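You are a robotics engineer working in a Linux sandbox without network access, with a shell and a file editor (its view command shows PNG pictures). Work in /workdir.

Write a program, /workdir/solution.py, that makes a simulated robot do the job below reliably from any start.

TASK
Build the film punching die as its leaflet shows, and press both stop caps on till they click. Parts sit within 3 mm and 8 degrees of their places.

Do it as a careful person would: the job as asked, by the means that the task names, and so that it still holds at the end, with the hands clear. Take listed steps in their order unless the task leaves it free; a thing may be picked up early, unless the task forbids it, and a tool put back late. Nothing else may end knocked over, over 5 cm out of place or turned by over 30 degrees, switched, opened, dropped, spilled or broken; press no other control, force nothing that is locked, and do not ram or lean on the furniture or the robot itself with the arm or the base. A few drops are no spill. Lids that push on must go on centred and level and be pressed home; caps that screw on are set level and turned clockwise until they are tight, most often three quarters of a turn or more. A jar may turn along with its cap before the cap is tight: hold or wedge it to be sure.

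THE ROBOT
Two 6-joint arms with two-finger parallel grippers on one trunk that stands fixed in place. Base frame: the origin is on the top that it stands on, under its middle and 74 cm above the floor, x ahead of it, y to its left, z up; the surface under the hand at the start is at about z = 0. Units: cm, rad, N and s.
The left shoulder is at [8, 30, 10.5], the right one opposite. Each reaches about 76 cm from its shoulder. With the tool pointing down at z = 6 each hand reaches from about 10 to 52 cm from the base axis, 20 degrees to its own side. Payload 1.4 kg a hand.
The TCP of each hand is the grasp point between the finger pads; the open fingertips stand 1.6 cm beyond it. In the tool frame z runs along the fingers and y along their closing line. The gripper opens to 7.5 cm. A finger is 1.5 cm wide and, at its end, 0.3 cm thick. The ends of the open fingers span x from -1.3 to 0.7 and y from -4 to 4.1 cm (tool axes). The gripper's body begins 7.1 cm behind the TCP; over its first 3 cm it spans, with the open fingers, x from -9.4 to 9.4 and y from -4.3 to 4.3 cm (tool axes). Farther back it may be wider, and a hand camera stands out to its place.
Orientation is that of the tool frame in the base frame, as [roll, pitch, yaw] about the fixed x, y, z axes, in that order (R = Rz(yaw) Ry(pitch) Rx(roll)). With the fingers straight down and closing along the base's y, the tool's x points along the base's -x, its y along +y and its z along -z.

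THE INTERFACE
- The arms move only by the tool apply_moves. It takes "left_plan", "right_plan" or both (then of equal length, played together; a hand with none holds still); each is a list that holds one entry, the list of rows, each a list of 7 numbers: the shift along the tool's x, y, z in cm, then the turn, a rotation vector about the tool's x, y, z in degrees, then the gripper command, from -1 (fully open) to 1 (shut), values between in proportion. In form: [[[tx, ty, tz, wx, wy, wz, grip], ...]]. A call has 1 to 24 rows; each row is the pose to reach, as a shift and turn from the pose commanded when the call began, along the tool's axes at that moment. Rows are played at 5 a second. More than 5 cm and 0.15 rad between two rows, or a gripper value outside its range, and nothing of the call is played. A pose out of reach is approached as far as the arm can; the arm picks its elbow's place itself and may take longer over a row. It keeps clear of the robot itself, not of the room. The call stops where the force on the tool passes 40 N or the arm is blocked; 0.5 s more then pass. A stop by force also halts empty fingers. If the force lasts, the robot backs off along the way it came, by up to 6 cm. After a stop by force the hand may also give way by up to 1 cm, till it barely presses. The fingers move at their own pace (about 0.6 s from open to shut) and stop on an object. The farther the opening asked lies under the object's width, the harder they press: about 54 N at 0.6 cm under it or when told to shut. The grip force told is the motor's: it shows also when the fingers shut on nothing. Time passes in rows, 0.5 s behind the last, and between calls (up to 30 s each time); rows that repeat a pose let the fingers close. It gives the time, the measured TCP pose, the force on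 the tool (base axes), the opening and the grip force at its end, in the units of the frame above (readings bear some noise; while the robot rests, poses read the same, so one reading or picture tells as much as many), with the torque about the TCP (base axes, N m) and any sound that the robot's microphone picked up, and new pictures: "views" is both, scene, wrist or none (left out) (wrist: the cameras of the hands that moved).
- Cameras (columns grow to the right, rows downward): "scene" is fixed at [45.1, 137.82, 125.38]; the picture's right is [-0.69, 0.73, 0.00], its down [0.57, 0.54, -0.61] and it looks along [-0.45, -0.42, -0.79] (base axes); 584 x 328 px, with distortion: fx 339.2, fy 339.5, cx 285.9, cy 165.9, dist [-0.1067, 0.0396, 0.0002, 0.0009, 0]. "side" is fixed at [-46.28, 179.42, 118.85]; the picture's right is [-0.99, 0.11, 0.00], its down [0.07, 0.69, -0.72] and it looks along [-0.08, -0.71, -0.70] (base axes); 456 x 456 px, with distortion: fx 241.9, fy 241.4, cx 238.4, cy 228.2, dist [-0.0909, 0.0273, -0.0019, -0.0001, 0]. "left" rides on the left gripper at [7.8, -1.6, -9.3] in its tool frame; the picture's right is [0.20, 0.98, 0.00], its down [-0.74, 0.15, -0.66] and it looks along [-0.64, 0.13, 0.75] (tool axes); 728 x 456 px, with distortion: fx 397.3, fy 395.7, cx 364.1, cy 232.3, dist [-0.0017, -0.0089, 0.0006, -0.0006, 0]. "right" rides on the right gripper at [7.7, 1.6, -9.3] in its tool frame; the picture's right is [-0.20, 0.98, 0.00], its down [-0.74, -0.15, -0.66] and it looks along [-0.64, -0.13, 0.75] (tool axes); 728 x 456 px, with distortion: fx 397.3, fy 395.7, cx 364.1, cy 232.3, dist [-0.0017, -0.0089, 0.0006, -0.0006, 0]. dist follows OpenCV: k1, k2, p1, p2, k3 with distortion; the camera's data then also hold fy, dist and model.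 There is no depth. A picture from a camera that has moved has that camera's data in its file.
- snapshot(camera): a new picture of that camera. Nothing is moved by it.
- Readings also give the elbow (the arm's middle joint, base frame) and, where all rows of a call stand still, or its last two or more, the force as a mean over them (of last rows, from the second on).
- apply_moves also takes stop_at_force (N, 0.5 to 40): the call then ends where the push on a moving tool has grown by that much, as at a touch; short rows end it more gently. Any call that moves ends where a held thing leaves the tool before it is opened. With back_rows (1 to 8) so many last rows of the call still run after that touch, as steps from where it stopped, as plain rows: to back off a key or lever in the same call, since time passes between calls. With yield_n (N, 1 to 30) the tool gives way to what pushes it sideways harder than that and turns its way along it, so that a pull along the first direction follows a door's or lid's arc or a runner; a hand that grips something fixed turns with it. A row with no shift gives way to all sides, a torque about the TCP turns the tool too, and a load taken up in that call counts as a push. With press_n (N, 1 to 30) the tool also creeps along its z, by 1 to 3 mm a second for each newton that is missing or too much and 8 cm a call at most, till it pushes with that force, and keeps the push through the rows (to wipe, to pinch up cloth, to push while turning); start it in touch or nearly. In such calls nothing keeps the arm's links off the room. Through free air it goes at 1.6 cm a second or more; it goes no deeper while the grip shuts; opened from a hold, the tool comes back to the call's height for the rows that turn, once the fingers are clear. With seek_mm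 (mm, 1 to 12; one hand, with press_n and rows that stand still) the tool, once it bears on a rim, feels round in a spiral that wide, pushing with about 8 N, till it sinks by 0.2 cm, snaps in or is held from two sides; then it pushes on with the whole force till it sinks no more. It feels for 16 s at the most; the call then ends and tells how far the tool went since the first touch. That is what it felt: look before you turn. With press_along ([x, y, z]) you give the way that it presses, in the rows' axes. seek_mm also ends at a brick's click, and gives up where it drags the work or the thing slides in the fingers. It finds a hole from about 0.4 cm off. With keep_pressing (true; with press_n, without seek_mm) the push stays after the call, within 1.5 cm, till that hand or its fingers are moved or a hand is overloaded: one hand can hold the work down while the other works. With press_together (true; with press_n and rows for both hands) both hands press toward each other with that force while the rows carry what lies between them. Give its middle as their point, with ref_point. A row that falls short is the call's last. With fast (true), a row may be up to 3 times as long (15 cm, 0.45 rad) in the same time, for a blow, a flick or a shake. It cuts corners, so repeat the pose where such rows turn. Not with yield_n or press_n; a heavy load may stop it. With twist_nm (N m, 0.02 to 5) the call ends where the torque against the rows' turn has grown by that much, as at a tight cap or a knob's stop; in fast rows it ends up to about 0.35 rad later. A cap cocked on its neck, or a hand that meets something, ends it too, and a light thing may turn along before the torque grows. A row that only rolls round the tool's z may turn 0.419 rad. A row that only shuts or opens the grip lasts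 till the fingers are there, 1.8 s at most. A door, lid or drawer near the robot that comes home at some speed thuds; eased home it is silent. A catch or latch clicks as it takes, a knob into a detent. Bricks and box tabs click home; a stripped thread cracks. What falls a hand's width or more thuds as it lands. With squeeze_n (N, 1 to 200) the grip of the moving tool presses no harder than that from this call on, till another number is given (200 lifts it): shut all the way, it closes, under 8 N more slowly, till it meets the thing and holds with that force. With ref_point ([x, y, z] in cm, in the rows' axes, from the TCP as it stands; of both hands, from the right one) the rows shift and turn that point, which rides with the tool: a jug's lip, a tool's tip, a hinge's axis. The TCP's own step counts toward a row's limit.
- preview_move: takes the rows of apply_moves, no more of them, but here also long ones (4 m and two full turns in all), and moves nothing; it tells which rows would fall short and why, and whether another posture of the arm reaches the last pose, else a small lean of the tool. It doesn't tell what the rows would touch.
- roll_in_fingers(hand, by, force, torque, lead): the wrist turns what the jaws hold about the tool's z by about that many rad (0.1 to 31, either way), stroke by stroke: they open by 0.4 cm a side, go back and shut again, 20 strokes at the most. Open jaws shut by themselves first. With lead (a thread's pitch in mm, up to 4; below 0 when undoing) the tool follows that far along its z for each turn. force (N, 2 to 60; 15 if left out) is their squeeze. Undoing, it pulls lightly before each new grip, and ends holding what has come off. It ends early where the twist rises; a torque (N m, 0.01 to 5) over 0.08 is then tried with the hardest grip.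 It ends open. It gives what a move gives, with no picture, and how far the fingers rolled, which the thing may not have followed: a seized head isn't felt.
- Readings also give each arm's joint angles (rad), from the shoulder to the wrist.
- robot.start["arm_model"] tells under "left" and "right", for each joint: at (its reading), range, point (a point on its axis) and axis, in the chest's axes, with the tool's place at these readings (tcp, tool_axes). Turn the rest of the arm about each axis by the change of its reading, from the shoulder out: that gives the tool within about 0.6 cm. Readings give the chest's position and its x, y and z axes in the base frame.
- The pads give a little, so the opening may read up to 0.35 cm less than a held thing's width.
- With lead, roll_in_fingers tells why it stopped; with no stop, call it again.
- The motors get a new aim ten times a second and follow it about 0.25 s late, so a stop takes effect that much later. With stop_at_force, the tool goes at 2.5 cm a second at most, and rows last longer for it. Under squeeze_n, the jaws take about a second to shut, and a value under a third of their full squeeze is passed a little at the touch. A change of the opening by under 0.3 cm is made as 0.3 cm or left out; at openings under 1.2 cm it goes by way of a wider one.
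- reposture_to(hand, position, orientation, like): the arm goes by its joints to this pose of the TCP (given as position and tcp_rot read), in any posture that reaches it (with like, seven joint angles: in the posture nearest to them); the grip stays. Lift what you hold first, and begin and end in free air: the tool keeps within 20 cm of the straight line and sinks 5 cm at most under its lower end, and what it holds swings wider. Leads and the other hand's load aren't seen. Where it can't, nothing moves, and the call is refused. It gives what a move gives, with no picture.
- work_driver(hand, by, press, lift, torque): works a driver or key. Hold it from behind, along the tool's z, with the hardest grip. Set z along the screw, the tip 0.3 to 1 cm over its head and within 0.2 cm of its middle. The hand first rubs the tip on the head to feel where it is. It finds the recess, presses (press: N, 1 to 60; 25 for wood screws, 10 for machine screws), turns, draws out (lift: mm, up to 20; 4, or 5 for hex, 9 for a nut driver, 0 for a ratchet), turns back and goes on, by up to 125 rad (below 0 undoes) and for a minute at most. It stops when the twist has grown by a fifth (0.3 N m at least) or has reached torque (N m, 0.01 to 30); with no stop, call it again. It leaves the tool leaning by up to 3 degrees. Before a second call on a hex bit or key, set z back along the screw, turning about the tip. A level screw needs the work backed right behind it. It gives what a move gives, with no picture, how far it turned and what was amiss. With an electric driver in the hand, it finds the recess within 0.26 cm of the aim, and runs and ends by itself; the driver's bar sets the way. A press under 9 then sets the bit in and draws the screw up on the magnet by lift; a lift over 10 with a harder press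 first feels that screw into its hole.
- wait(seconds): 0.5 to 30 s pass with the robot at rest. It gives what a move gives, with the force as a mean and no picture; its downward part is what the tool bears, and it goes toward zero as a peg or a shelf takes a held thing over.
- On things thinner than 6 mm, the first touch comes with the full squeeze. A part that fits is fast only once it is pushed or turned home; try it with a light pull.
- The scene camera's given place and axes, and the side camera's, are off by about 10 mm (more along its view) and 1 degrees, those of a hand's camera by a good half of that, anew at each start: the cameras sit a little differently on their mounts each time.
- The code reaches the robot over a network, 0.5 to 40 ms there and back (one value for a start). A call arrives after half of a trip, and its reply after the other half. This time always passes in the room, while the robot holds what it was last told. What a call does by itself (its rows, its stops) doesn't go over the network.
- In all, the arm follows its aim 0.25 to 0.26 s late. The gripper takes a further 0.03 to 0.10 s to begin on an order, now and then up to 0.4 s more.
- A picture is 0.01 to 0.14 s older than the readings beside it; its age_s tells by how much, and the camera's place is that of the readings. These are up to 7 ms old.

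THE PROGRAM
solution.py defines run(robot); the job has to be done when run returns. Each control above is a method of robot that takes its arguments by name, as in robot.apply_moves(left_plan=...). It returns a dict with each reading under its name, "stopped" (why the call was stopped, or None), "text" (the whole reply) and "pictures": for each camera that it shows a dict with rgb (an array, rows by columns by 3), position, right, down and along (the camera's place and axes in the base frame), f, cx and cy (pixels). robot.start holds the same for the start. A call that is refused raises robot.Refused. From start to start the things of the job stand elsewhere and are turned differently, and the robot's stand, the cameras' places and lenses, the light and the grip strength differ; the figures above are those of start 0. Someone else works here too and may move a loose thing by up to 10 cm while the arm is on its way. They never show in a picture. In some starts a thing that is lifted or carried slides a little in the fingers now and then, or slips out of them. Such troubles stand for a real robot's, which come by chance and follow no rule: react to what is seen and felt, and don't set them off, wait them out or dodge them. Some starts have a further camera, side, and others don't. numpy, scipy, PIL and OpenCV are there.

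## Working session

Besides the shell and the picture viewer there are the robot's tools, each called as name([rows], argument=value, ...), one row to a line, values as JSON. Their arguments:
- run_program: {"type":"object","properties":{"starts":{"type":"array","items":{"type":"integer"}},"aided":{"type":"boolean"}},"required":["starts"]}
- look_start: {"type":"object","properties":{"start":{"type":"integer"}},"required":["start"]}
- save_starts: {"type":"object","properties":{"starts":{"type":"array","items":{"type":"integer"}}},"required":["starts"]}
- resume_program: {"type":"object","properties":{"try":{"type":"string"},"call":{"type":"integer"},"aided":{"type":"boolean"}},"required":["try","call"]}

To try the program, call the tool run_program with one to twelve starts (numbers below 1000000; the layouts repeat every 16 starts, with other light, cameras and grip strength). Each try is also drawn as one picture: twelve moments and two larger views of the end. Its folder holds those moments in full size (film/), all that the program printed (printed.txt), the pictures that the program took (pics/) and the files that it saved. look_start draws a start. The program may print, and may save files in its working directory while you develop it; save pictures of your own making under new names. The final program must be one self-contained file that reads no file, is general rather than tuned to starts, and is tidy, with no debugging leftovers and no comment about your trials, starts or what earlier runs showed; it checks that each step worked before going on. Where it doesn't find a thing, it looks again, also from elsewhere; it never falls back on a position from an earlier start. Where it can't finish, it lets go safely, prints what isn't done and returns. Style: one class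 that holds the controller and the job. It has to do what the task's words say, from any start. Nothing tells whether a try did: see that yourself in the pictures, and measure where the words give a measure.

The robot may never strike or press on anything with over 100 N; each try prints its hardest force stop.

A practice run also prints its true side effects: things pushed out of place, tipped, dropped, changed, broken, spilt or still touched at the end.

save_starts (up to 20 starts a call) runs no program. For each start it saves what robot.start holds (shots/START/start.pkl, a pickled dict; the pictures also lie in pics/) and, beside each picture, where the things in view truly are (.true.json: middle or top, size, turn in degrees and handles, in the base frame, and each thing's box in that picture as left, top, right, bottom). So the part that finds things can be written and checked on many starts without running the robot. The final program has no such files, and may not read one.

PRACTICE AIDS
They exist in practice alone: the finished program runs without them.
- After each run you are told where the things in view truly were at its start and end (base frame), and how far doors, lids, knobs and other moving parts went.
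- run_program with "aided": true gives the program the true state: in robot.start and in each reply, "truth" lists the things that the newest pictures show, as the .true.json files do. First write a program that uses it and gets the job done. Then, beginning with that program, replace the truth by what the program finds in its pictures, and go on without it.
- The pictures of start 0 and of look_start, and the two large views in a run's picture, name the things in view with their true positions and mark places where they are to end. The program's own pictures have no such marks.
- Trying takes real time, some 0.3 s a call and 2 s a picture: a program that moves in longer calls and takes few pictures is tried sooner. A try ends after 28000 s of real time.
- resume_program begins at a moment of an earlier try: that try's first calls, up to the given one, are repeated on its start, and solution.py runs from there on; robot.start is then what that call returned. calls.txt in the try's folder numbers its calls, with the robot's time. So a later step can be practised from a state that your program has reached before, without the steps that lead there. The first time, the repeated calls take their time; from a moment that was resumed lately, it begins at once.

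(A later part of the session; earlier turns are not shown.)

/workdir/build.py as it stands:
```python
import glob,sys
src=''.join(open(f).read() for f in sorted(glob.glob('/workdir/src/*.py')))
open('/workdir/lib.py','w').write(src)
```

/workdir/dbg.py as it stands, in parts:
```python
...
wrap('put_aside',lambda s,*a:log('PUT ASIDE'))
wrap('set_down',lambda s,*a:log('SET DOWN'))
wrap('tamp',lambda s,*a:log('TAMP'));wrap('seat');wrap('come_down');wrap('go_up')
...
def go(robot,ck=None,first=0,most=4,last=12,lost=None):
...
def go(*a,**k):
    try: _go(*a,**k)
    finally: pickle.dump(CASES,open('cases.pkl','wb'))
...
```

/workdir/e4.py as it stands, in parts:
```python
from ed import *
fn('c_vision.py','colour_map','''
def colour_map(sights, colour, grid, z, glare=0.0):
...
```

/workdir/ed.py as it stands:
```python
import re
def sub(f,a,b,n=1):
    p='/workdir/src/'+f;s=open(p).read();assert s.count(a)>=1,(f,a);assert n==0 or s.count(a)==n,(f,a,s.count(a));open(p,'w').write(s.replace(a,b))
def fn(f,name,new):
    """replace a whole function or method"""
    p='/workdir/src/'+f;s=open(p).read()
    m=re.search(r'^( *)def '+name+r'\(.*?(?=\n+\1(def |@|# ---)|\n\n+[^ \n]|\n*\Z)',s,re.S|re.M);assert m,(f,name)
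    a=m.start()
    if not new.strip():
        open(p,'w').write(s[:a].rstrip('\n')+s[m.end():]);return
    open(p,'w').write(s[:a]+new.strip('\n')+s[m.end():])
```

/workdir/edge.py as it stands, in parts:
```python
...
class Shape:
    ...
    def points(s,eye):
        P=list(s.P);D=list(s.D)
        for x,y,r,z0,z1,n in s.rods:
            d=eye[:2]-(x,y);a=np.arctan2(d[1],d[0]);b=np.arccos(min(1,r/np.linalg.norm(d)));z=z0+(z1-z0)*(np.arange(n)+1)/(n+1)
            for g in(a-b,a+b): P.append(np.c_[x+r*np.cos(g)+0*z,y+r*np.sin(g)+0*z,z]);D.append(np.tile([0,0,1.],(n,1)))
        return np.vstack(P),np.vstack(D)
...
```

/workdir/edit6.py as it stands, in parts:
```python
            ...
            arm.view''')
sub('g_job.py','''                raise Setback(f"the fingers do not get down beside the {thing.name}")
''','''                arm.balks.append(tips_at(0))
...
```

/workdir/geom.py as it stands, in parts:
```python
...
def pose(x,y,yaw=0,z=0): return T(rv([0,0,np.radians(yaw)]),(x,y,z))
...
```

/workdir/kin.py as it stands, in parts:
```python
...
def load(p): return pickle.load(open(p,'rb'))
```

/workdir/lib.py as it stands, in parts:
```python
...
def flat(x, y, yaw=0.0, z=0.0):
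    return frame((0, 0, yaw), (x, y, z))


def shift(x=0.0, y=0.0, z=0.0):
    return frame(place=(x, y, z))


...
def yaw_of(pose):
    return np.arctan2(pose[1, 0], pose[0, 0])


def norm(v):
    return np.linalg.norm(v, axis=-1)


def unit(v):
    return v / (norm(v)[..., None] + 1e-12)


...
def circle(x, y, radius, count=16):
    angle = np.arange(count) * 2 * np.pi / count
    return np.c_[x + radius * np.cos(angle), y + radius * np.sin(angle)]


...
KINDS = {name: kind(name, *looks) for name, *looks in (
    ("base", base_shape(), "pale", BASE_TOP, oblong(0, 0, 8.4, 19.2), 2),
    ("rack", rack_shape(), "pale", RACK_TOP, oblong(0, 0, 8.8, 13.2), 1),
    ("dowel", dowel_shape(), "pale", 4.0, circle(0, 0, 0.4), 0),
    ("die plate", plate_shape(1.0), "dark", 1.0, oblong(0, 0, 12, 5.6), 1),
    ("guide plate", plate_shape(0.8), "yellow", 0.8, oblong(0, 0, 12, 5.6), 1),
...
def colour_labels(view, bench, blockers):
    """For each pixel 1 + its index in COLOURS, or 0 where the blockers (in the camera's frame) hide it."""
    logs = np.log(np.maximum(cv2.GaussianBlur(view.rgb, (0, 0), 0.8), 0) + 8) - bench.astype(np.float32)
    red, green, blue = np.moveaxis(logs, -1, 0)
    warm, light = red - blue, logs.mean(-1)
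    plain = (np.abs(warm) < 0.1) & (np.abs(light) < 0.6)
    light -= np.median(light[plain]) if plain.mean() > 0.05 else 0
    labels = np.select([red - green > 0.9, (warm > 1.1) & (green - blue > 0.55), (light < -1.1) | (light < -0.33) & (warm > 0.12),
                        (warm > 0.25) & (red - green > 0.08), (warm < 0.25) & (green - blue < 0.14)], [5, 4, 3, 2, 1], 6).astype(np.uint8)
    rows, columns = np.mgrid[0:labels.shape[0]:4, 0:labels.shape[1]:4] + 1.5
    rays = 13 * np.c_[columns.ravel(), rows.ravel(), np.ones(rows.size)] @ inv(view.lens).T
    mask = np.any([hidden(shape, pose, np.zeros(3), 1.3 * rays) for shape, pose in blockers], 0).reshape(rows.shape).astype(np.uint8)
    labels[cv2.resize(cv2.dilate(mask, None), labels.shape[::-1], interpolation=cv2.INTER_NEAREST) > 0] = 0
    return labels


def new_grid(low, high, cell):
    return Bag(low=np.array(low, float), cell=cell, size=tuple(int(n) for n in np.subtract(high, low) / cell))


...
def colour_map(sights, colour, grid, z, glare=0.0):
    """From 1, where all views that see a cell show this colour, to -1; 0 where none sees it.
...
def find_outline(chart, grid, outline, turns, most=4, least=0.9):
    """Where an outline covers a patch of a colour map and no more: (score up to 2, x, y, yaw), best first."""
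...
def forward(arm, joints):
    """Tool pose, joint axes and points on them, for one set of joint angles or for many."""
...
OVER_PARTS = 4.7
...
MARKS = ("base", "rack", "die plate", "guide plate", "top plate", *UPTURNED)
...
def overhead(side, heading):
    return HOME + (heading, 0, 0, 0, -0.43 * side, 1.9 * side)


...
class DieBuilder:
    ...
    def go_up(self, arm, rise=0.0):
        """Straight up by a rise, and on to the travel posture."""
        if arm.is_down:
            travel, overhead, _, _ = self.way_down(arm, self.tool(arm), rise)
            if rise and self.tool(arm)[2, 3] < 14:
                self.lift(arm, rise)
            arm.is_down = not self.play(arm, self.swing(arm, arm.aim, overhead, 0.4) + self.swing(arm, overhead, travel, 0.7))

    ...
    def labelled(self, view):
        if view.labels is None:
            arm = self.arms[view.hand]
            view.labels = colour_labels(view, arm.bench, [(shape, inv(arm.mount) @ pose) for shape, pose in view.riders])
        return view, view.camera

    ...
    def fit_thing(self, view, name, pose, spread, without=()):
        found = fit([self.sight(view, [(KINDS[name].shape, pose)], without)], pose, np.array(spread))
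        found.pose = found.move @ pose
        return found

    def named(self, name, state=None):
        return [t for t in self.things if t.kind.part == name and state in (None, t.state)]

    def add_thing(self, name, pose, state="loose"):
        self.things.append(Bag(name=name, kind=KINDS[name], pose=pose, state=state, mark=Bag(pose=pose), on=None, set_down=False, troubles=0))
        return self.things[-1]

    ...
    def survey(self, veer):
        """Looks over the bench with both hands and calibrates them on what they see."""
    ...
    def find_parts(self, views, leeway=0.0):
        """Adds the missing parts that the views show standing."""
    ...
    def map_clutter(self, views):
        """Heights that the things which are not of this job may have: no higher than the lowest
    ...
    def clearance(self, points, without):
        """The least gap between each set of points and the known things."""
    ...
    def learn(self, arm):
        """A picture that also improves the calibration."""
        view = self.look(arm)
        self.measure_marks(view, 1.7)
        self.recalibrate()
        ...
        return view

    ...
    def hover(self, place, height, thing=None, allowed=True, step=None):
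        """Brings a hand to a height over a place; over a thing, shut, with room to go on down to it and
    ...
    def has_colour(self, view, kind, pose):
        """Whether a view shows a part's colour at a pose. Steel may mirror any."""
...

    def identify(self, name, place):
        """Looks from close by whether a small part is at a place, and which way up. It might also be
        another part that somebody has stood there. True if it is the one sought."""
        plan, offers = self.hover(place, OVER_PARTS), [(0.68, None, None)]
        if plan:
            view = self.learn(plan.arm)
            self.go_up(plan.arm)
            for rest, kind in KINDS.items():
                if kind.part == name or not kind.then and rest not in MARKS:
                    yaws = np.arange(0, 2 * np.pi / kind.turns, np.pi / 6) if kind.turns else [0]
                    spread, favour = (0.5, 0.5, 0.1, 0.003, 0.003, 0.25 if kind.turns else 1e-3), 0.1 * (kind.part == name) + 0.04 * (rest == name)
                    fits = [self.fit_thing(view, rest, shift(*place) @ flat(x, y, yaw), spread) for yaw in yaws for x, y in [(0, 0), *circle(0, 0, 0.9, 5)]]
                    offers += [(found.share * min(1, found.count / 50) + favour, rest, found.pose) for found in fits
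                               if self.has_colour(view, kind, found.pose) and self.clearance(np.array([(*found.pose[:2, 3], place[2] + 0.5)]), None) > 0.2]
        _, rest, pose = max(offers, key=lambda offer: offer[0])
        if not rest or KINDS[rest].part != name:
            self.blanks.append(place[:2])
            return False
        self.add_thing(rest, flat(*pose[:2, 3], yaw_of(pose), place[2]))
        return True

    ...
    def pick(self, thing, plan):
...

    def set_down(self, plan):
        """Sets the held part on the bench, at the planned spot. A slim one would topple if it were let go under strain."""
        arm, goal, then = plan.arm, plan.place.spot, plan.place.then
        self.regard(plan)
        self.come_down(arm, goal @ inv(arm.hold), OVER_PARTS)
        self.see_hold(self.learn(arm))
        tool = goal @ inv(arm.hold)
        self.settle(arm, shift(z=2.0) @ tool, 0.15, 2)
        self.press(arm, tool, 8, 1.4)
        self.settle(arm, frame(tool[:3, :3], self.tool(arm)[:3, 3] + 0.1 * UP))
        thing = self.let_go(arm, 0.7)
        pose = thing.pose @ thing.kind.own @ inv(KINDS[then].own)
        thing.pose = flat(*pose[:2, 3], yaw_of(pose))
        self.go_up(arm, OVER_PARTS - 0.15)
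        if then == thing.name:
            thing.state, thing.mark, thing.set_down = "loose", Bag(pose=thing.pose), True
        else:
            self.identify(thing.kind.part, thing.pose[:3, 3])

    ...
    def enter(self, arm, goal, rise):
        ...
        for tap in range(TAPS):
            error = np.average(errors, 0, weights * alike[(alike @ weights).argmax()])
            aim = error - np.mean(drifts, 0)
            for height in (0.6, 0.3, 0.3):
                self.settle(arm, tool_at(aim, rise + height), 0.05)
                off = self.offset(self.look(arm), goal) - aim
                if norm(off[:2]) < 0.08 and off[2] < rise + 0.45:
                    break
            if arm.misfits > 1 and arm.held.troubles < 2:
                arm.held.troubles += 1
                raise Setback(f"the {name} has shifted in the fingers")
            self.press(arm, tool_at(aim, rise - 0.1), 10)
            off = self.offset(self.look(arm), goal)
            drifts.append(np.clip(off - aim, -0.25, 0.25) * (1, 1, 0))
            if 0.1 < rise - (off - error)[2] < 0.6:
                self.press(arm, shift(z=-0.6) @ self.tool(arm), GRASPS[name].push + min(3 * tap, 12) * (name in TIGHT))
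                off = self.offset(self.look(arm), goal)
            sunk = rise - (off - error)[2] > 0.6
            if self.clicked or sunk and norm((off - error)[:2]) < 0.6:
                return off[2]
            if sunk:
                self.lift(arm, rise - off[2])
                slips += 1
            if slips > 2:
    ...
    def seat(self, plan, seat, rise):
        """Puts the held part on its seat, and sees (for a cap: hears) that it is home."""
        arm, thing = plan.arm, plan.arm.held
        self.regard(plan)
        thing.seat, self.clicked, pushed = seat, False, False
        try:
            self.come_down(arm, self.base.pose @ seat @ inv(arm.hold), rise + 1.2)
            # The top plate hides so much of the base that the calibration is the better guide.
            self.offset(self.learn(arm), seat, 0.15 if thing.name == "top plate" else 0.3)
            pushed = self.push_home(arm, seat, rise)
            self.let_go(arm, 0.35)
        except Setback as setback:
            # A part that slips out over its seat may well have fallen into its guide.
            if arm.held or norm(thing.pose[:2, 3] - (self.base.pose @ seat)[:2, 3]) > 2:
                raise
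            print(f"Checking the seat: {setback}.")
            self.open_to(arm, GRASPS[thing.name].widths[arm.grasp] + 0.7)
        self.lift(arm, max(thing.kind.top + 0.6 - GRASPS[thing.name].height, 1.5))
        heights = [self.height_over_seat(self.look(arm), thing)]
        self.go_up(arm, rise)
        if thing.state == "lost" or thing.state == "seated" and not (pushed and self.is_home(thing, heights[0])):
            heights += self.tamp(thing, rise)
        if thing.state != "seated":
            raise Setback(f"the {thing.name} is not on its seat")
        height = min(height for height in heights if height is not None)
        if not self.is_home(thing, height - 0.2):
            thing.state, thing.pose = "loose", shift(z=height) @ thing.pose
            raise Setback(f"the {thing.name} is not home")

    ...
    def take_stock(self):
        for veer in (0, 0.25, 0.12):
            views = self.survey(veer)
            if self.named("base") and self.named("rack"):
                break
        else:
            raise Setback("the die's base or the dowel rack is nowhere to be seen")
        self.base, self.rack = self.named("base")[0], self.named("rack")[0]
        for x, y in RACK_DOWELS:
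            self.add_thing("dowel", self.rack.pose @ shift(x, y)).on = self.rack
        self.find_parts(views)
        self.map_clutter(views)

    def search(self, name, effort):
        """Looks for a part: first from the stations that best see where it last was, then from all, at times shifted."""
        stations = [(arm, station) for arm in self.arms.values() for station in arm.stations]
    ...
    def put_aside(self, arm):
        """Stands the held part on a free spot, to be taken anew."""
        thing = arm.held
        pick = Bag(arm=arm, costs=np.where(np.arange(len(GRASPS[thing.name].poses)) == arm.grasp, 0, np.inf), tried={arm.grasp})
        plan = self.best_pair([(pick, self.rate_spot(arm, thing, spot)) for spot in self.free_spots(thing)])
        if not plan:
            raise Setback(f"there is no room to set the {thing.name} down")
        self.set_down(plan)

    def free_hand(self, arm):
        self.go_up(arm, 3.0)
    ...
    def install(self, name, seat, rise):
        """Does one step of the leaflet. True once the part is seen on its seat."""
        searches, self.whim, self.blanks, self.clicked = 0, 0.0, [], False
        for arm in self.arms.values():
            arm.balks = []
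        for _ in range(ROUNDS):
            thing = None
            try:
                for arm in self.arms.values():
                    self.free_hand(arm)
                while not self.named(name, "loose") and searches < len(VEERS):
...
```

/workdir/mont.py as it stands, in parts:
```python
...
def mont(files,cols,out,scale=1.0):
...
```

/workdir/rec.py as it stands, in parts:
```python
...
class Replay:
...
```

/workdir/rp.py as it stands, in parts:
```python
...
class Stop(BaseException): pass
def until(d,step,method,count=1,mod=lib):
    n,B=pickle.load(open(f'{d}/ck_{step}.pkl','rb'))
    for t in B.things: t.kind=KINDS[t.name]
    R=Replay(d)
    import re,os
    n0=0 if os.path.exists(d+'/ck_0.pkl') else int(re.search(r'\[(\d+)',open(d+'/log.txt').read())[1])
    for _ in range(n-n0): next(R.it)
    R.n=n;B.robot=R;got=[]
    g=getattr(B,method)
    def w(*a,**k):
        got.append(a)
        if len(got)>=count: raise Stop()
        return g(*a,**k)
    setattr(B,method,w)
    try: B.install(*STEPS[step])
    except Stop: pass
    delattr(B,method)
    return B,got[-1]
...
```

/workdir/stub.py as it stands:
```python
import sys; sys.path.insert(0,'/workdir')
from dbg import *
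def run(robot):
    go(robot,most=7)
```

```bash
cd /workdir; cat > t51.py <<'EOF'
from rp import *
d=sys.argv[1]
R=Replay(d);B=DieBuilder(R)
views=B.survey(0);print([(t.name,t.pose[:2,3].round(1)) for t in B.things])
for name in ('die plate','guide plate','top plate'):
    if not B.named(name):
        kind=KINDS[name]
        for i,view in enumerate(views):
            grid=new_grid((0, view.camera[1, 3] - 36), (60, view.camera[1, 3] + 36), 0.4)
            for glare in (.55,0):
                for sc,x,y,yaw in find_outline(colour_map([B.labelled(view)], kind.colour, grid, kind.top, glare),grid, kind.outline, kind.turns, 2, .7):
                    fs=[B.fit_thing(view,name,flat(x,y,yaw+f),(0.5, 0.5, 1.2, 0.07, 0.06, 0.04),B.things) for f in (0,np.pi)]
                    print(name,i,view.hand,glare,'%.2f'%sc,round(x,1),round(y,1),['%.2f/%d'%(f.share,f.count) for f in fs])
B.robot=None;B.reply=None;pickle.dump((B,views),open('/tmp/s.pkl','wb'))
EOF
python3 t51.py runs/056_start354
```

```text
[('top plate', array([37.2, 34.1])), ('rack', array([25.8, 10.7])), ('guide plate', array([14.2, 47. ])), ('base', array([26.3, 31.2]))]
die plate 1 left 0.55 0.97 6.0 25.9 ['0.40/207', '0.30/207']
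die plate 1 left 0.55 0.76 2.0 0.3 ['0.31/204', '0.28/195']
die plate 1 left 0 1.01 6.0 25.9 ['0.40/207', '0.30/207']
die plate 2 left 0.55 0.79 24.4 -8.6 ['0.46/207', '0.52/207']
die plate 2 left 0.55 0.75 2.0 0.2 ['0.31/201', '0.33/201']
die plate 2 left 0 0.98 26.0 -8.2 ['0.58/207', '0.58/207']
die plate 3 left 0.55 1.05 6.0 26.1 ['0.37/204', '0.33/188']
die plate 3 left 0.55 0.90 24.8 -10.7 ['0.67/207', '0.65/207']
die plate 3 left 0 1.07 6.0 26.1 ['0.42/207', '0.40/207']
die plate 3 left 0 0.98 25.6 -8.3 ['0.61/207', '0.64/207']
die plate 5 left 0.55 0.99 6.0 29.0 ['0.40/180', '0.33/196']
die plate 5 left 0.55 0.76 34.4 56.2 ['0.98/81', '0.78/83']
die plate 5 left 0 1.00 6.0 29.0 ['0.40/180', '0.33/196']
die plate 5 left 0 0.76 34.4 56.2 ['0.98/81', '0.78/83']
die plate 6 right 0.55 0.80 29.6 -30.7 ['0.53/207', '0.48/207']
die plate 6 right 0 1.03 55.2 -43.1 ['0.51/207', '0.57/207']
die plate 6 right 0 0.99 54.4 -26.7 ['0.63/190', '0.55/194']
die plate 7 right 0.55 0.90 6.8 -25.3 ['0.45/198', '0.42/198']
die plate 7 right 0.55 0.80 2.0 -0.9 ['0.36/207', '0.38/201']
die plate 7 right 0 0.98 56.0 -26.1 ['0.50/207', '0.57/207']
die plate 7 right 0 0.90 6.8 -25.3 ['0.45/198', '0.42/198']
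die plate 8 right 0.55 0.78 24.4 -8.3 ['0.65/207', '0.59/207']
die plate 8 right 0.55 0.74 1.6 -1.1 ['0.50/201', '0.46/201']
die plate 8 right 0 0.89 25.2 -8.7 ['0.66/207', '0.62/207']
die plate 9 right 0.55 0.79 7.2 -25.3 ['0.49/122', '0.48/112']
die plate 9 right 0.55 0.72 28.4 -24.9 ['0.36/169', '0.38/188']
die plate 9 right 0 0.81 28.0 -26.5 ['0.58/139', '0.49/143']
die plate 9 right 0 0.79 7.2 -25.3 ['0.49/122', '0.48/112']
die plate 10 right 0.55 0.87 26.8 -30.7 ['0.48/201', '0.59/178']
die plate 10 right 0 0.89 28.4 -29.9 ['0.37/196', '0.29/201']
die plate 10 right 0 0.73 56.4 -22.3 ['0.56/88', '0.73/74']
die plate 11 right 0.55 0.76 26.4 -34.1 ['0.49/201', '0.49/201']
die plate 11 right 0 1.15 55.6 -24.5 ['0.65/207', '0.65/207']
die plate 11 right 0 0.88 55.2 -39.3 ['0.49/207', '0.41/207']
```

```bash
cd /workdir; n=$(grep -n "STEP 10" runs/056_start348/log.txt | cut -d: -f1); sed -n "$n,\$p" runs/056_start348/log.txt | grep -v "fit base\|>> force\|stopped in row\|fit top" | cut -c1-150 | grep -v "   fit cap" | head -75
```

```text
[556] STEP 10 cap t=830 real 920
[558] PLAN cap [36.5  32.64] left cost 3.0 pitch 0.00 grasp 0 32 
[567]   press 9 dz -0.02 F [0.4 0.  0.1]
[574] PICKED width 1.88 hold (0.00 0.00 -0.01|0.0 -0.0 0.0)
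[578]   offset [0.16 0.11 2.38] hold (-0.12 0.07 -0.10|-0.0 -0.0 0.0) TRUE [27.6, 38.3, 10.7] yaw 162.0 tilt 0
[582]   offset [-0.1   0.01  1.88] hold (-0.12 0.08 -0.10|-0.0 -0.0 0.0) TRUE [27.3, 38.1, 10.2] yaw 163.0 tilt 1
[586]   offset [-0.05 -0.04  1.46] hold (-0.12 0.08 -0.10|-0.0 -0.0 0.0) TRUE [27.3, 38.1, 9.8] yaw 162.0 tilt 1
[588]   press 10 dz -0.06 F [-1.1  0.5  0.5]
[589]   offset [-0.23 -0.23  1.05] hold (-0.12 0.08 -0.10|-0.0 0.0 0.0) TRUE [27.2, 37.9, 9.4] yaw 162.0 tilt 1
[593]   press 20 dz -0.67 F [-0.4  0.   0.8]
[594]   offset [-1.23 -1.58 -0.14] hold (-0.12 0.08 -0.10|-0.0 0.0 0.0) TRUE [26.4, 37.1, 8.5] yaw 157.0 tilt 63
[600]   offset [0.29 0.38 1.79] hold (-0.12 0.08 -0.10|-0.0 0.0 0.0) TRUE [27.9, 38.9, 10.4] yaw 157.0 tilt 64
[604]   offset [0.07 0.05 1.45] hold (-0.12 0.08 -0.10|-0.0 0.0 0.0) TRUE [27.7, 38.5, 10.2] yaw 157.0 tilt 64
[608]   offset [0.17 0.15 1.56] hold (-0.12 0.08 -0.10|-0.0 0.0 0.0) TRUE [27.8, 38.6, 10.3] yaw 157.0 tilt 65
[608] SETBACK the cap has shifted in the fingers
[610] PUT ASIDE
[611] SET DOWN
[618]   press 8 dz 0.02 F [ 0.3 -0.1  0.6]
[626] PLAN cap [37.68 42.87] left cost 3.3 pitch 0.00 grasp 64 16 
[637]   press 9 dz 0.03 F [-0.3 -1.2 -0.1]
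[644] PICKED width 1.90 hold (0.18 0.00 -0.09|-0.0 0.2 0.0)
[648]   offset [-0.05  0.07  2.49] hold (0.22 0.05 -0.06|0.0 0.2 0.0) TRUE [27.4, 38.4, 10.6] yaw -147.0 tilt 1
[652]   offset [-0.04 -0.04  1.65] hold (0.22 0.05 -0.06|0.0 0.2 0.0) TRUE [27.4, 38.2, 9.8] yaw -147.0 tilt 1
[656]   offset [0.06 0.03 1.49] hold (0.22 0.05 -0.06|-0.0 0.2 0.0) TRUE [27.5, 38.3, 9.6] yaw -147.0 tilt 1
[658]   press 10 dz -0.93 F [0.6 0.1 0.5]
[659]   offset [ 0.03 -0.03  0.16] hold (0.23 0.05 -0.06|0.0 0.2 0.0) TRUE [27.5, 38.3, 8.3] yaw -147.0 tilt 1
[659] ENTERED
[660]    >> heard: snap
[660]   press 20 dz 0.03 F [2.8 1.7 1.2]
[661]   offset [0.04 0.01 0.03] hold (0.21 0.05 -0.07|-0.0 0.3 0.0) TRUE [27.5, 38.3, 8.2] yaw -147.0 tilt 0
[664] HEIGHT cap 0.11 TRUE [27.5, 38.3, 8.2] yaw -147.0 tilt 0
[666] CHECKPOINT 11
[666] STEP 11 cap t=979 real 1042
[668] PLAN cap [15.9   4.22] left cost 2.8 pitch 0.00 grasp 16 8 
[677]   press 9 dz 0.18 F [-0.6  0.5 -0.4]
[684] PICKED width 1.88 hold (-0.08 -0.00 0.08|0.0 -0.1 -0.0)
[688]   offset [-0.06 -0.03  2.62] hold (-0.08 -0.00 0.08|0.0 -0.1 -0.0) TRUE [27.3, 22.6, 10.7] yaw 31.0 tilt 179
[692]   offset [0.08 0.07 1.68] hold (-0.08 -0.00 0.08|0.0 -0.1 -0.0) TRUE [27.4, 22.7, 9.8] yaw 32.0 tilt 179
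[696]   offset [-0.04  0.02  1.49] hold (-0.08 -0.00 0.08|0.0 -0.1 -0.0) TRUE [27.3, 22.7, 9.6] yaw 32.0 tilt 179
[696] SETBACK the cap has shifted in the fingers
[698] PUT ASIDE
[699] SET DOWN
[706]   press 8 dz 0.15 F [ 0.2 -0.2  1.1]
[713] PLAN cap [15.92  4.17] left cost 2.9 pitch 0.00 grasp 152 136 
[721]   press 9 dz 0.22 F [ 2.8 -4.3  1.2]
[728] PICKED width 1.90 hold (0.01 0.00 0.03|0.0 0.1 0.0)
[732]   offset [0.12 0.01 2.48] hold (-0.00 0.12 0.02|-0.0 0.2 0.0) TRUE [27.5, 22.8, 10.6] yaw -13.0 tilt 180
[736]   offset [0.01 0.12 1.77] hold (-0.00 0.11 0.02|-0.0 0.2 0.0) TRUE [27.4, 22.9, 9.9] yaw -13.0 tilt 179
[740]   offset [-0.14  0.08  1.4 ] hold (-0.00 0.11 0.02|-0.0 0.2 0.0) TRUE [27.3, 22.9, 9.5] yaw -14.0 tilt 180
[743]   offset [ 0.06 -0.04  1.48] hold (-0.01 0.11 0.02|-0.1 0.2 0.0) TRUE [27.5, 22.8, 9.6] yaw -14.0 tilt 180
[745]   press 10 dz 0.12 F [-2.   0.2  0. ]
[746]   offset [ 0.14 -0.07  1.26] hold (-0.00 0.11 0.02|-0.0 0.2 0.0) TRUE [27.5, 22.7, 9.4] yaw -14.0 tilt 179
[751]   offset [-0.08 -0.04  1.87] hold (-0.00 0.11 0.02|-0.0 0.2 0.0) TRUE [27.3, 22.8, 10.0] yaw -14.0 tilt 180
[755]   offset [-0.07  0.13  1.52] hold (-0.00 0.12 0.02|-0.0 0.2 0.0) TRUE [27.3, 23.0, 9.6] yaw -13.0 tilt 180
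[757]   press 10 dz 0.09 F [0.6 0.5 1.4]
[758]   offset [0.05 0.1  1.26] hold (-0.01 0.11 0.02|-0.1 0.2 0.0) TRUE [27.5, 22.9, 9.4] yaw -13.0 tilt 179
[763]   offset [-0.08  0.08  1.86] hold (-0.01 0.11 0.02|-0.0 0.2 0.0) TRUE [27.3, 22.9, 10.0] yaw -14.0 tilt 180
[766]   offset [-0.14  0.08  1.59] hold (-0.01 0.11 0.02|-0.0 0.2 0.0) TRUE [27.3, 22.9, 9.7] yaw -13.0 tilt 180
[768]   press 10 dz 0.08 F [-1.3  1.  -0.4]
[769]   offset [-0.35  0.2   1.26] hold (-0.01 0.11 0.02|-0.0 0.2 0.0) TRUE [27.1, 23.0, 9.4] yaw -13.0 tilt 180
[774]   offset [-0.03 -0.18  1.95] hold (-0.01 0.12 0.02|-0.0 0.2 0.0) TRUE [27.4, 22.6, 10.1] yaw -14.0 tilt 180
[778]   offset [-0.01  0.09  1.56] hold (-0.00 0.11 0.02|-0.0 0.2 0.0) TRUE [27.4, 22.9, 9.7] yaw -13.0 tilt 179
[782]   offset [-0.04 -0.04  1.56] hold (-0.00 0.11 0.02|-0.0 0.2 0.0) TRUE [27.4, 22.8, 9.7] yaw -14.0 tilt 180
[784]   press 10 dz 0.06 F [-1.1  1.1 -0.3]
[785]   offset [-0.17  0.05  1.25] hold (-0.01 0.11 0.02|-0.0 0.2 0.0) TRUE [27.3, 22.9, 9.4] yaw -13.0 tilt 180
[790]   offset [-0.01 -0.12  1.82] hold (-0.00 0.11 0.02|-0.0 0.2 0.0) TRUE [27.4, 22.7, 9.9] yaw -14.0 tilt 180
[794]   offset [-0.02 -0.03  1.48] hold (-0.01 0.11 0.02|-0.0 0.2 0.0) TRUE [27.4, 22.8, 9.6] yaw -13.0 tilt 180
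[796]   press 10 dz 0.05 F [-1.8 -0.2 -0.2]
[797]   offset [-0.27  0.1   1.24] hold (-0.00 0.11 0.02|-0.0 0.2 0.0) TRUE [27.2, 22.9, 9.4] yaw -13.0 tilt 180
[802]   offset [ 0.07 -0.15  1.85] hold (-0.01 0.11 0.02|-0.0 0.2 0.0) TRUE [27.5, 22.7, 10.0] yaw -14.0 tilt 180
[804]   offset [ 0.04 -0.11  1.57] hold (-0.01 0.12 0.02|-0.0 0.2 0.0) TRUE [27.5, 22.7, 9.7] yaw -14.0 tilt 180
[806]   press 10 dz 0.06 F [ 0.2 -1.7  0.8]
[807]   offset [-0.14  0.09  1.25] hold (-0.01 0.12 0.02|-0.0 0.2 0.0) TRUE [27.3, 22.9, 9.4] yaw -13.0 tilt 180
[812]   offset [ 0.14 -0.03  1.97] hold (-0.01 0.12 0.02|-0.0 0.2 0.0) TRUE [27.5, 22.8, 10.1] yaw -13.0 tilt 180
[816]   offset [ 0.03 -0.2   1.51] hold (-0.01 0.12 0.02|-0.0 0.2 0.0) TRUE [27.4, 22.6, 9.6] yaw -14.0 tilt 180
```

```bash
cd /workdir; cat > t52.py <<'EOF'
"""second pushes in enter: landing offset, depth, outcome"""
import sys,glob,re,numpy as np,collections
D=collections.defaultdict(list)
for pat in sys.argv[1:]:
  for f in sorted(glob.glob(f'runs/{pat}*/log.txt')):
    L=[l for l in open(f) if '   fit' not in l and '>>' not in l];name=None
    for i,l in enumerate(L):
        if ' PLAN ' in l and 'none' not in l: name=re.search(r'PLAN (.*?) \[',l)[1]
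        if 'press 10 ' in l and i+4<len(L) and 'offset' in L[i-1] and 'offset' in L[i+1] and 'press' in L[i+2] and 'offset' in L[i+3]:
            o=[np.array(re.search(r'offset \[(.*?)\]',L[k])[1].split(),float) for k in(i-1,i+1,i+3)]
            t=re.search(r'tilt (\d+)',L[i+3]);t=int(t[1]) if t else -1;t=min(t,abs(180-t))
            D[name].append((round(np.hypot(*o[1][:2]),2),round(np.hypot(*(o[1]-o[0])[:2]),2),round(o[1][2],2),'IN' if 'ENTERED' in L[i+4] else 'no',t,round(np.hypot(*o[2][:2]),2),f.split('/')[1]))
for k,v in D.items():
    print(k,len(v),'in:',sum(x[3]=='IN' for x in v),'landing off of those in: pct',np.percentile([x[0] for x in v if x[3]=='IN'] or [0],[50,90,100]).round(2))
    for x in sorted(v):
        if x[0]>.22 or x[4]>5: print('    ',*x)
EOF
python3 t52.py 03 04 050 051 053 056 | cut -c1-120
```

```text
dowel 168 in: 168 landing off of those in: pct [0.03 0.07 0.39]
     0.39 0.25 1.29 IN 2 0.39 033_start229
die plate 1 in: 1 landing off of those in: pct [0.06 0.06 0.06]
top plate 3 in: 1 landing off of those in: pct [0.17 0.17 0.17]
     0.38 0.39 2.12 no 3 0.29 030_start214
guide plate 2 in: 2 landing off of those in: pct [0.1  0.12 0.12]
window punch 3 in: 1 landing off of those in: pct [0.19 0.19 0.19]
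cap 6 in: 4 landing off of those in: pct [0.05 0.13 0.16]
     0.33 0.26 1.05 no 63 2.0 056_start348
     0.83 0.08 1.21 no 0 0.79 033_start232
square punch 4 in: 0 landing off of those in: pct [0. 0. 0.]
     0.26 0.23 1.37 no -1 1.07 047_start282
spring 3 in: 2 landing off of those in: pct [0.44 0.66 0.71]
     0.29 0.34 6.07 no -1 1.55 046_start291
     0.71 0.66 5.94 IN 10 0.26 056_start355
```

```bash
cd /workdir; cat > t53.py <<'EOF'
from rp import *
from mont import mont
B,views=pickle.load(open('/tmp/s.pkl','rb'))
arm=B.arms['left'];vs=[v for v in views if v.hand=='left']
for station in OUTER_SWEEP:
    place = forward(arm, overhead(*station))[0][:2, 3]
    place = place + 7 * unit(place - arm.points[0, :2])
    sights, grid = [B.labelled(view) for view in vs], new_grid(place - 6, place + 6, 0.5)
    print(station,place,{c:int((colour_map(sights,c,grid,0)>0).sum()) for c in COLOURS})
pal=np.array([(0,0,0),(200,120,50),(230,230,230),(60,60,60),(0,220,220),(0,0,220),(0,200,0)],'u1')
ims=[]
for v in vs[0],vs[5],vs[4]: ims+=[v.rgb.clip(0,255).astype('u1')[...,::-1].copy(),pal[v.labels]]
mont(ims,2,'v/a.png',.6)
EOF
python3 t53.py
```

```text
(-1, -0.6) [24.8  59.12] {'bench': 45, 'pale': 0, 'dark': 0, 'yellow': 0, 'red': 0, 'other': 110}
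(-1, -1.2) [ 5.08 64.65] {'bench': 0, 'pale': 0, 'dark': 0, 'yellow': 0, 'red': 0, 'other': 0}
(1, -1.5) [21.67 60.91] {'bench': 5, 'pale': 0, 'dark': 0, 'yellow': 0, 'red': 0, 'other': 67}
(1, -0.85) [37.18 45.12] {'bench': 468, 'pale': 4, 'dark': 8, 'yellow': 0, 'red': 83, 'other': 0}
```

View /workdir/v/a.png

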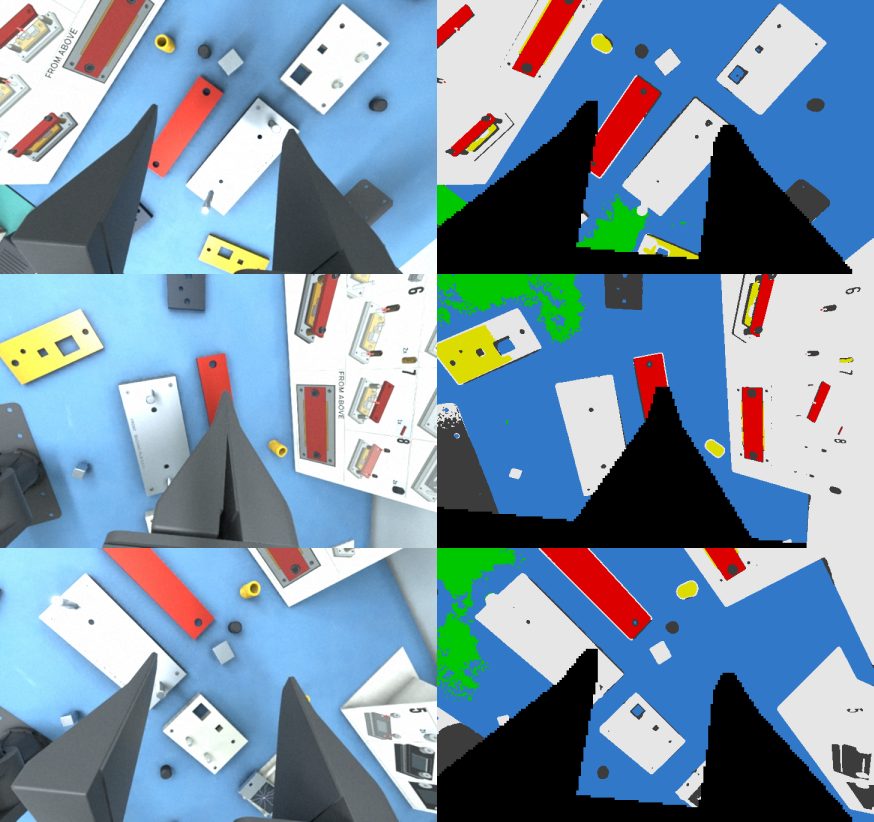

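```bash
cd /workdir; cat > edit7.py <<'EOF'
from ed import *
sub('c_vision.py','''    labels = np.select([red - green > 0.9, (warm > 1.1) & (green - blue > 0.55), (light < -1.1) | (light < -0.33) & (warm > 0.12),
                        (warm > 0.25) & (red - green > 0.08), (warm < 0.25) & (green - blue < 0.14)], [5, 4, 3, 2, 1], 6).astype(np.uint8)
''','''    overexposed = cv2.blur(view.rgb[..., 2], (3, 3)) > 243
    labels = np.select([red - green > 0.9, (warm > 1.1) & (green - blue > 0.55), (light < -1.1) | (light < -0.33) & (warm > 0.12),
                        (warm > 0.25) & (red - green > 0.08), (warm < 0.25) & (green - blue < 0.14) | overexposed], [5, 4, 3, 2, 1], 6).astype(np.uint8)
''')
sub('g_job.py','''        self.find_parts(views)
        self.map_clutter(views)
''','''        self.map_clutter(views)
        self.find_parts(views)
        self.map_clutter(views)
''')
sub('g_job.py','''            if 0.1 < rise - (off - error)[2] < 0.6:
''','''            # Off its middle, a part sinks because it is sliding off the rim; only a dowel has none to slide off.
            if 0.1 < rise - (off - error)[2] < 0.6 and (norm((off - error)[:2]) < 0.22 or name == "dowel"):
''')
sub('g_job.py','''            if arm.misfits > 1 and arm.held.troubles < 2:
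                arm.held.troubles += 1
''','''            if arm.misfits > 1 and self.regrasps < 3:
                self.regrasps += 1
''')
sub('g_job.py','''searches, self.whim, self.blanks, self.clicked = 0, 0.0, [], False''','''searches, self.regrasps, self.whim, self.blanks, self.clicked = 0, 0, 0.0, [], False''')
sub('g_job.py','''    def set_down(self, plan):
        """Sets the held part on the bench, at the planned spot. A slim one would topple if it were let go under strain."""''',
'''    def set_down(self, plan, doubtful=False):
        """Sets the held part on the bench, at the planned spot. A slim one would topple if it were let go under strain.
        A small one that has been turned, or whose hold is in doubt, gets a close look afterwards."""''')
sub('g_job.py','''        if then == thing.name:
''','''        if thing.name in MARKS or then == thing.name and not doubtful:
''')
sub('g_job.py','''        self.set_down(plan)

    def free_hand''','''        self.set_down(plan, doubtful=True)

    def free_hand''')
sub('g_job.py','''            except Setback as setback:
                print(f"Trying again''','''            except (Setback, self.robot.Refused) as setback:
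                print(f"Trying again''')
fn('g_job.py','identify','''    def recognise(self, view, name, place):
        """Which small part a close view shows at a place, lying how: (kind, pose), or None for both. It
        might be the one sought, or another that somebody has stood there."""
        offers = [(0.68, None, None)]
        for rest, kind in KINDS.items():
            if kind.part == name or not kind.then and rest not in MARKS:
                yaws = np.arange(0, 2 * np.pi / kind.turns, np.pi / 6) if kind.turns else [0]
                spread, favour = (0.5, 0.5, 0.1, 0.003, 0.003, 0.25 if kind.turns else 1e-3), 0.1 * (kind.part == name) + 0.04 * (rest == name)
                fits = [self.fit_thing(view, rest, shift(*place) @ flat(x, y, yaw), spread) for yaw in yaws for x, y in [(0, 0), *circle(0, 0, 0.9, 5)]]
                offers += [(found.share * min(1, found.count / 50) + favour, rest, found.pose) for found in fits
                           if self.has_colour(view, kind, found.pose) and self.clearance(np.array([(*found.pose[:2, 3], place[2] + 0.5)]), None) > 0.2]
        return max(offers, key=lambda offer: offer[0])[1:]

    def identify(self, name, place):
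        """Looks from close by whether a small part is at a place, and which way up. True if it is there."""
        plan, rest = self.hover(place, OVER_PARTS), None
        if plan:
            view = self.learn(plan.arm)
            self.go_up(plan.arm)
            rest, pose = self.recognise(view, name, place)
        if not rest or KINDS[rest].part != name:
            self.blanks.append(place[:2])
            return False
        self.add_thing(rest, flat(*pose[:2, 3], yaw_of(pose), place[2]))
        return True
''')
EOF
cp lib.py lib056.py; python3 edit7.py; python3 build.py; sed -i "s/wrap('set_down',lambda s,\*a:/wrap('set_down',lambda s,*a,**k:/" dbg.py
cat > t54.py <<'EOF'
"""how recognise classes the parts in the first close view of each pick"""
from rp import *
import re
for d in sys.argv[2:]:
  for step,count in [(int(s),1) if '/' not in s else tuple(map(int,s.split('/'))) for s in sys.argv[1].split(',')]:
    try: B,a=until(d,step,'pick',count)
    except BaseException as e: print(d,step,'replay',repr(e)[:60]);continue
    thing,plan=a
    got=[]
    def grab(view,*a): got.append(view);raise Stop()
    B.sharpen=grab
    try: B.pick(thing,plan)
    except Stop: pass
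    except BaseException as e: print(d,step,'replay',repr(e)[:60]);continue
    thing.state='lost';view=got[0];place=thing.pose[:3,3];name=thing.kind.part;out={}
    for rest,kind in KINDS.items():
        if kind.part==name:
            yaws = np.arange(0, 2 * np.pi / kind.turns, np.pi / 6) if kind.turns else [0]
            fs=[B.fit_thing(view, rest, shift(*place) @ flat(x, y, yaw), (0.5, 0.5, 0.1, 0.003, 0.003, 0.25 if kind.turns else 1e-3)) for yaw in yaws for x, y in [(0, 0), *circle(0, 0, 0.9, 5)]]
            out[rest]=round(float(max(f.share*min(1,f.count/50) for f in fs)),2)
    print(d[5:],step,out,flush=True)
EOF
sed -i 's/    B.robot=R;got=\[\]/    got=[]/' rp.py; grep -n "got=\[\]" rp.py
(timeout 500 python3 t54.py 10,11,11/2,11/3,11/4 runs/056_start348 2>&1 | grep -v Trying > /tmp/o1) & 
timeout 500 python3 t54.py 4,10,11 runs/056_start34[5679] runs/056_start35[0-3] 2>&1 | grep -v Trying > /tmp/o2; wait; cat /tmp/o1 /tmp/o2
```

```text
14:    R.n=n;B.robot=R;got=[]
056_start348 10 {'cap': 0.84, 'lying cap': 0.61, 'upturned cap': 0.69}
056_start348 11 {'cap': 0.31, 'lying cap': 0.51, 'upturned cap': 0.95}
runs/056_start348 11 replay End('call 716: apply_moves asked, snapshot recorded')
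runs/056_start348 11 replay End('call 716: apply_moves asked, snapshot recorded')
runs/056_start348 11 replay End('call 716: apply_moves asked, snapshot recorded')
056_start345 4 {'pilot punch': 0.86, 'lying pilot punch': 0.51, 'upturned pilot punch': 0.41}
056_start345 10 {'cap': 0.88, 'lying cap': 0.55, 'upturned cap': 0.71}
056_start345 11 {'cap': 0.95, 'lying cap': 0.55, 'upturned cap': 0.73}
056_start346 4 {'pilot punch': 0.77, 'lying pilot punch': 0.45, 'upturned pilot punch': 0.37}
056_start346 10 {'cap': 0.88, 'lying cap': 0.58, 'upturned cap': 0.68}
056_start346 11 {'cap': 0.81, 'lying cap': 0.47, 'upturned cap': 0.69}
056_start347 4 {'pilot punch': 0.81, 'lying pilot punch': 0.41, 'upturned pilot punch': 0.38}
056_start347 10 {'cap': 0.9, 'lying cap': 0.57, 'upturned cap': 0.7}
056_start347 11 {'cap': 0.84, 'lying cap': 0.6, 'upturned cap': 0.67}
056_start349 4 {'pilot punch': 0.89, 'lying pilot punch': 0.47, 'upturned pilot punch': 0.35}
056_start349 10 {'cap': 0.88, 'lying cap': 0.62, 'upturned cap': 0.72}
056_start349 11 {'cap': 0.86, 'lying cap': 0.54, 'upturned cap': 0.7}
056_start350 4 {'pilot punch': 0.83, 'lying pilot punch': 0.49, 'upturned pilot punch': 0.42}
056_start350 10 {'cap': 0.91, 'lying cap': 0.55, 'upturned cap': 0.73}
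056_start350 11 {'cap': 0.84, 'lying cap': 0.6, 'upturned cap': 0.7}
056_start351 4 {'pilot punch': 0.77, 'lying pilot punch': 0.38, 'upturned pilot punch': 0.35}
056_start351 10 {'cap': 0.82, 'lying cap': 0.5, 'upturned cap': 0.71}
056_start351 11 {'cap': 0.89, 'lying cap': 0.5, 'upturned cap': 0.69}
056_start352 4 {'pilot punch': 0.85, 'lying pilot punch': 0.46, 'upturned pilot punch': 0.41}
056_start352 10 {'cap': 0.9, 'lying cap': 0.52, 'upturned cap': 0.72}
056_start352 11 {'cap': 0.92, 'lying cap': 0.51, 'upturned cap': 0.71}
056_start353 4 {'pilot punch': 0.8, 'lying pilot punch': 0.41, 'upturned pilot punch': 0.35}
056_start353 10 {'cap': 0.87, 'lying cap': 0.53, 'upturned cap': 0.74}
056_start353 11 {'cap': 0.8, 'lying cap': 0.63, 'upturned cap': 0.66}
```

```bash
cd /workdir; sed -i 's/^arm=B.arms/for v in views: v.labels=None\narm=B.arms/' t53.py; python3 t53.py; grep -n -B14 -A3 "SETBACK" runs/056_start351/log.txt | grep -v "fit base\|fit guide\|>> force" | cut -c1-260
```

```text
(-1, -0.6) [24.8  59.12] {'bench': 167, 'pale': 0, 'dark': 0, 'yellow': 0, 'red': 0, 'other': 0}
(-1, -1.2) [ 5.08 64.65] {'bench': 0, 'pale': 0, 'dark': 0, 'yellow': 0, 'red': 0, 'other': 0}
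(1, -1.5) [21.67 60.91] {'bench': 72, 'pale': 0, 'dark': 0, 'yellow': 0, 'red': 0, 'other': 0}
(1, -0.85) [37.18 45.12] {'bench': 468, 'pale': 4, 'dark': 8, 'yellow': 0, 'red': 83, 'other': 0}
100-[107]    fit dowel (-0.01 0.01 -0.15|-0.0 0.0 -0.0) 0.91/54
101-[107]    fit dowel (-0.01 0.01 -0.23|-0.0 -0.1 -0.0) 0.47/62
102-[107] HEIGHT dowel -0.15 TRUE [27.5, 5.5, 2.8] yaw -1.0 tilt 2
103-[109] CHECKPOINT 2
104-[109] STEP 2 die plate t=183 real 262
105-[112] PLAN die plate [ 8.17 14.77] left cost 2.5 pitch 0.00 grasp 0 0 
106-[115]    fit die plate (-0.05 -0.14 0.11|-1.1 0.4 -0.2) 0.83/174
107-[117]    fit die plate (0.04 0.03 -0.00|0.1 -0.0 0.3) 0.85/189
108-[118]    >> left hand out of reach, approached as far as the arm can: row 1 (row 1: the arm would meet the robot's body; short by 0.4 cm and 0.0 rad)
109-[119]    >> left hand out of reach, approached as far as the arm can: row 1 (row 1: the arm would meet the robot's body; short by 0.4 cm and 0.0 rad)
110-[120]    >> left hand out of reach, approached as far as the arm can: row 1 (row 1: the arm would meet the robot's body; short by 0.5 cm and 0.0 rad)
111-[121]    >> left hand out of reach, approached as far as the arm can: row 1 (row 1: the arm would meet the robot's body; short by 0.5 cm and 0.0 rad)
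112-[122]    >> left hand out of reach, approached as far as the arm can: row 1 (row 1: the arm would meet the robot's body; short by 0.5 cm and 0.0 rad)
113-[122] SETTLE off (-0.05 0.14 1.34|-0.1 0.4 0.2) at [ 8.15 14.6   3.6 ] joints [ 1.16 -0.36  2.49  0.97  1.54  1.13] aim [ 1.16 -0.36  2.49  0.97  1.54  1.13] want [ 1.15 -0.33  2.53  0.91  1.53  1.12] miss 0.00
114:[122] SETBACK the hand does not get to its place
115-[128] PLAN die plate [ 8.19 14.68] left cost 5.0 pitch 0.00 grasp 2 2 
116-[131]    fit die plate (-0.06 -0.08 0.09|-0.5 0.4 -0.1) 0.90/138
117-[134]    fit die plate (0.02 0.01 0.01|0.0 -0.1 0.2) 0.89/148
--
254-[298]    fit square punch (-0.00 0.04 0.00|-0.0 0.1 0.0) 0.59/63
255-[298]    fit square punch (-0.00 0.04 0.00|-0.0 0.1 0.0) 0.59/63
257-[298]   offset [-0.01 -0.02  2.5 ] hold (0.06 0.04 -0.01|-0.0 0.3 0.0) TRUE [27.3, 11.7, 6.6] yaw 0.0 tilt 0
258-[302]    fit square punch (-0.02 0.04 0.00|-0.0 -0.0 -0.0) 0.48/62
259-[302]    fit square punch (-0.02 0.04 0.00|-0.0 -0.0 -0.0) 0.48/62
260-[302]    fit square punch (-0.02 0.04 0.00|-0.0 -0.0 -0.0) 0.47/63
262-[302]   offset [-0.   -0.01  2.1 ] hold (0.06 0.04 -0.01|-0.0 0.3 0.0) TRUE [27.3, 11.7, 6.2] yaw 0.0 tilt 0
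263-[306]    fit square punch (-0.02 0.03 0.00|0.0 -0.0 -0.1) 0.53/61
264-[306]    fit square punch (-0.02 0.03 0.00|0.0 -0.0 -0.1) 0.53/61
265-[306]    fit square punch (-0.02 0.03 0.00|0.0 -0.0 -0.1) 0.52/62
267-[306]   offset [-0.07 -0.03  1.74] hold (0.06 0.04 -0.01|-0.0 0.3 0.0) TRUE [27.3, 11.8, 5.8] yaw 0.0 tilt 0
268:[306] SETBACK the square punch has shifted in the fingers
269-[308] PUT ASIDE
270-[309] SET DOWN
271-[312]    fit square punch (-0.01 0.10 0.00|0.1 0.1 -0.1) 0.66/54
```

```bash
cd /workdir; cat > solution.py <<'EOF'
import sys; sys.path.insert(0,'/workdir')
from dbg import *
def run(robot):
    go(robot,'/workdir/runs/056_start348/ck_11.pkl',11,most=9)
EOF
```

```text
(no output)
```

resume_program(try="056_start348", call=666, aided=true)

```text
start 348: the program ran to its end; ended at 1296 s after 198 calls; force stops 0; side effects: none; picture: runs/057_start348/film.png
truly, at the start (base frame, cm): black die plate middle [9.7, 47.1, 0.5], turned 48.0 degrees; brass guide plate middle [26.7, 53.2, 0.4], turned 174.0 degrees; red top plate middle [36.3, 21.0, 0.6], turned -90.0 degrees; window punch middle [52.6, 5.1, 1.7], turned 48.0 degrees; square punch middle [15.1, 14.8, 1.7], turned -51.0 degrees; yellow die spring middle [45.6, 11.6, 1.9], turned -87.0 degrees; yellow die spring middle [8.5, 10.3, 1.9], turned 99.0 degrees; black stop cap middle [36.9, 43.6, 0.9], turned -56.0 degrees; black stop cap middle [36.0, 33.3, 0.9], turned 103.0 degrees; black front bezel middle [28.0, -29.0, 3.8], turned -90.0 degrees; new screen middle [28.0, -29.0, 2.6], turned -90.0 degrees; display leaflet middle [58.9, -29.0, 13.3], turned -90.0 degrees; punching die leaflet middle [60.4, 40.1, 13.3], turned -92.0 degrees; scrap tray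 middle [31.5, -49.0, 1.1], turned -90.0 degrees; cracked screen middle [25.5, -9.5, 1.6], turned -87.0 degrees
truly, at the end (base frame, cm): black die plate middle [27.5, 30.5, 2.7], turned -90.0 degrees; brass guide plate middle [27.5, 30.5, 3.6], turned -90.0 degrees; red top plate middle [27.5, 30.5, 6.6], turned 90.0 degrees; window punch middle [26.8, 28.5, 4.2], turned 90.0 degrees; square punch middle [27.3, 31.8, 4.2], turned -91.0 degrees; yellow die spring middle [27.5, 22.7, 4.1], turned -8.0 degrees; yellow die spring middle [27.5, 38.2, 4.1], turned -84.0 degrees; black stop cap middle [27.5, 38.3, 8.2], turned -147.0 degrees; black stop cap middle [27.5, 22.7, 8.2], turned 127.0 degrees; black front bezel middle [28.0, -29.0, 3.8], turned -90.0 degrees; new screen middle [28.0, -29.0, 2.6], turned -90.0 degrees; cracked screen middle [25.5, -9.5, 1.6], turned -87.0 degrees; scrap tray middle [31.5, -49.0, 1.1], turned -90.0 degrees; display leaflet middle [58.9, -29.0, 13.3], turned -90.0 degrees; punching die leaflet middle [60.4, 40.1, 13.3], turned -92.0 degrees
Trying again: the cap has shifted in the fingers.
The die is built and both caps have clicked.
```

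```bash
cd /workdir; sed -i 's/most=7/most=10/' stub.py; cp stub.py solution.py
```

```text
(no output)
```

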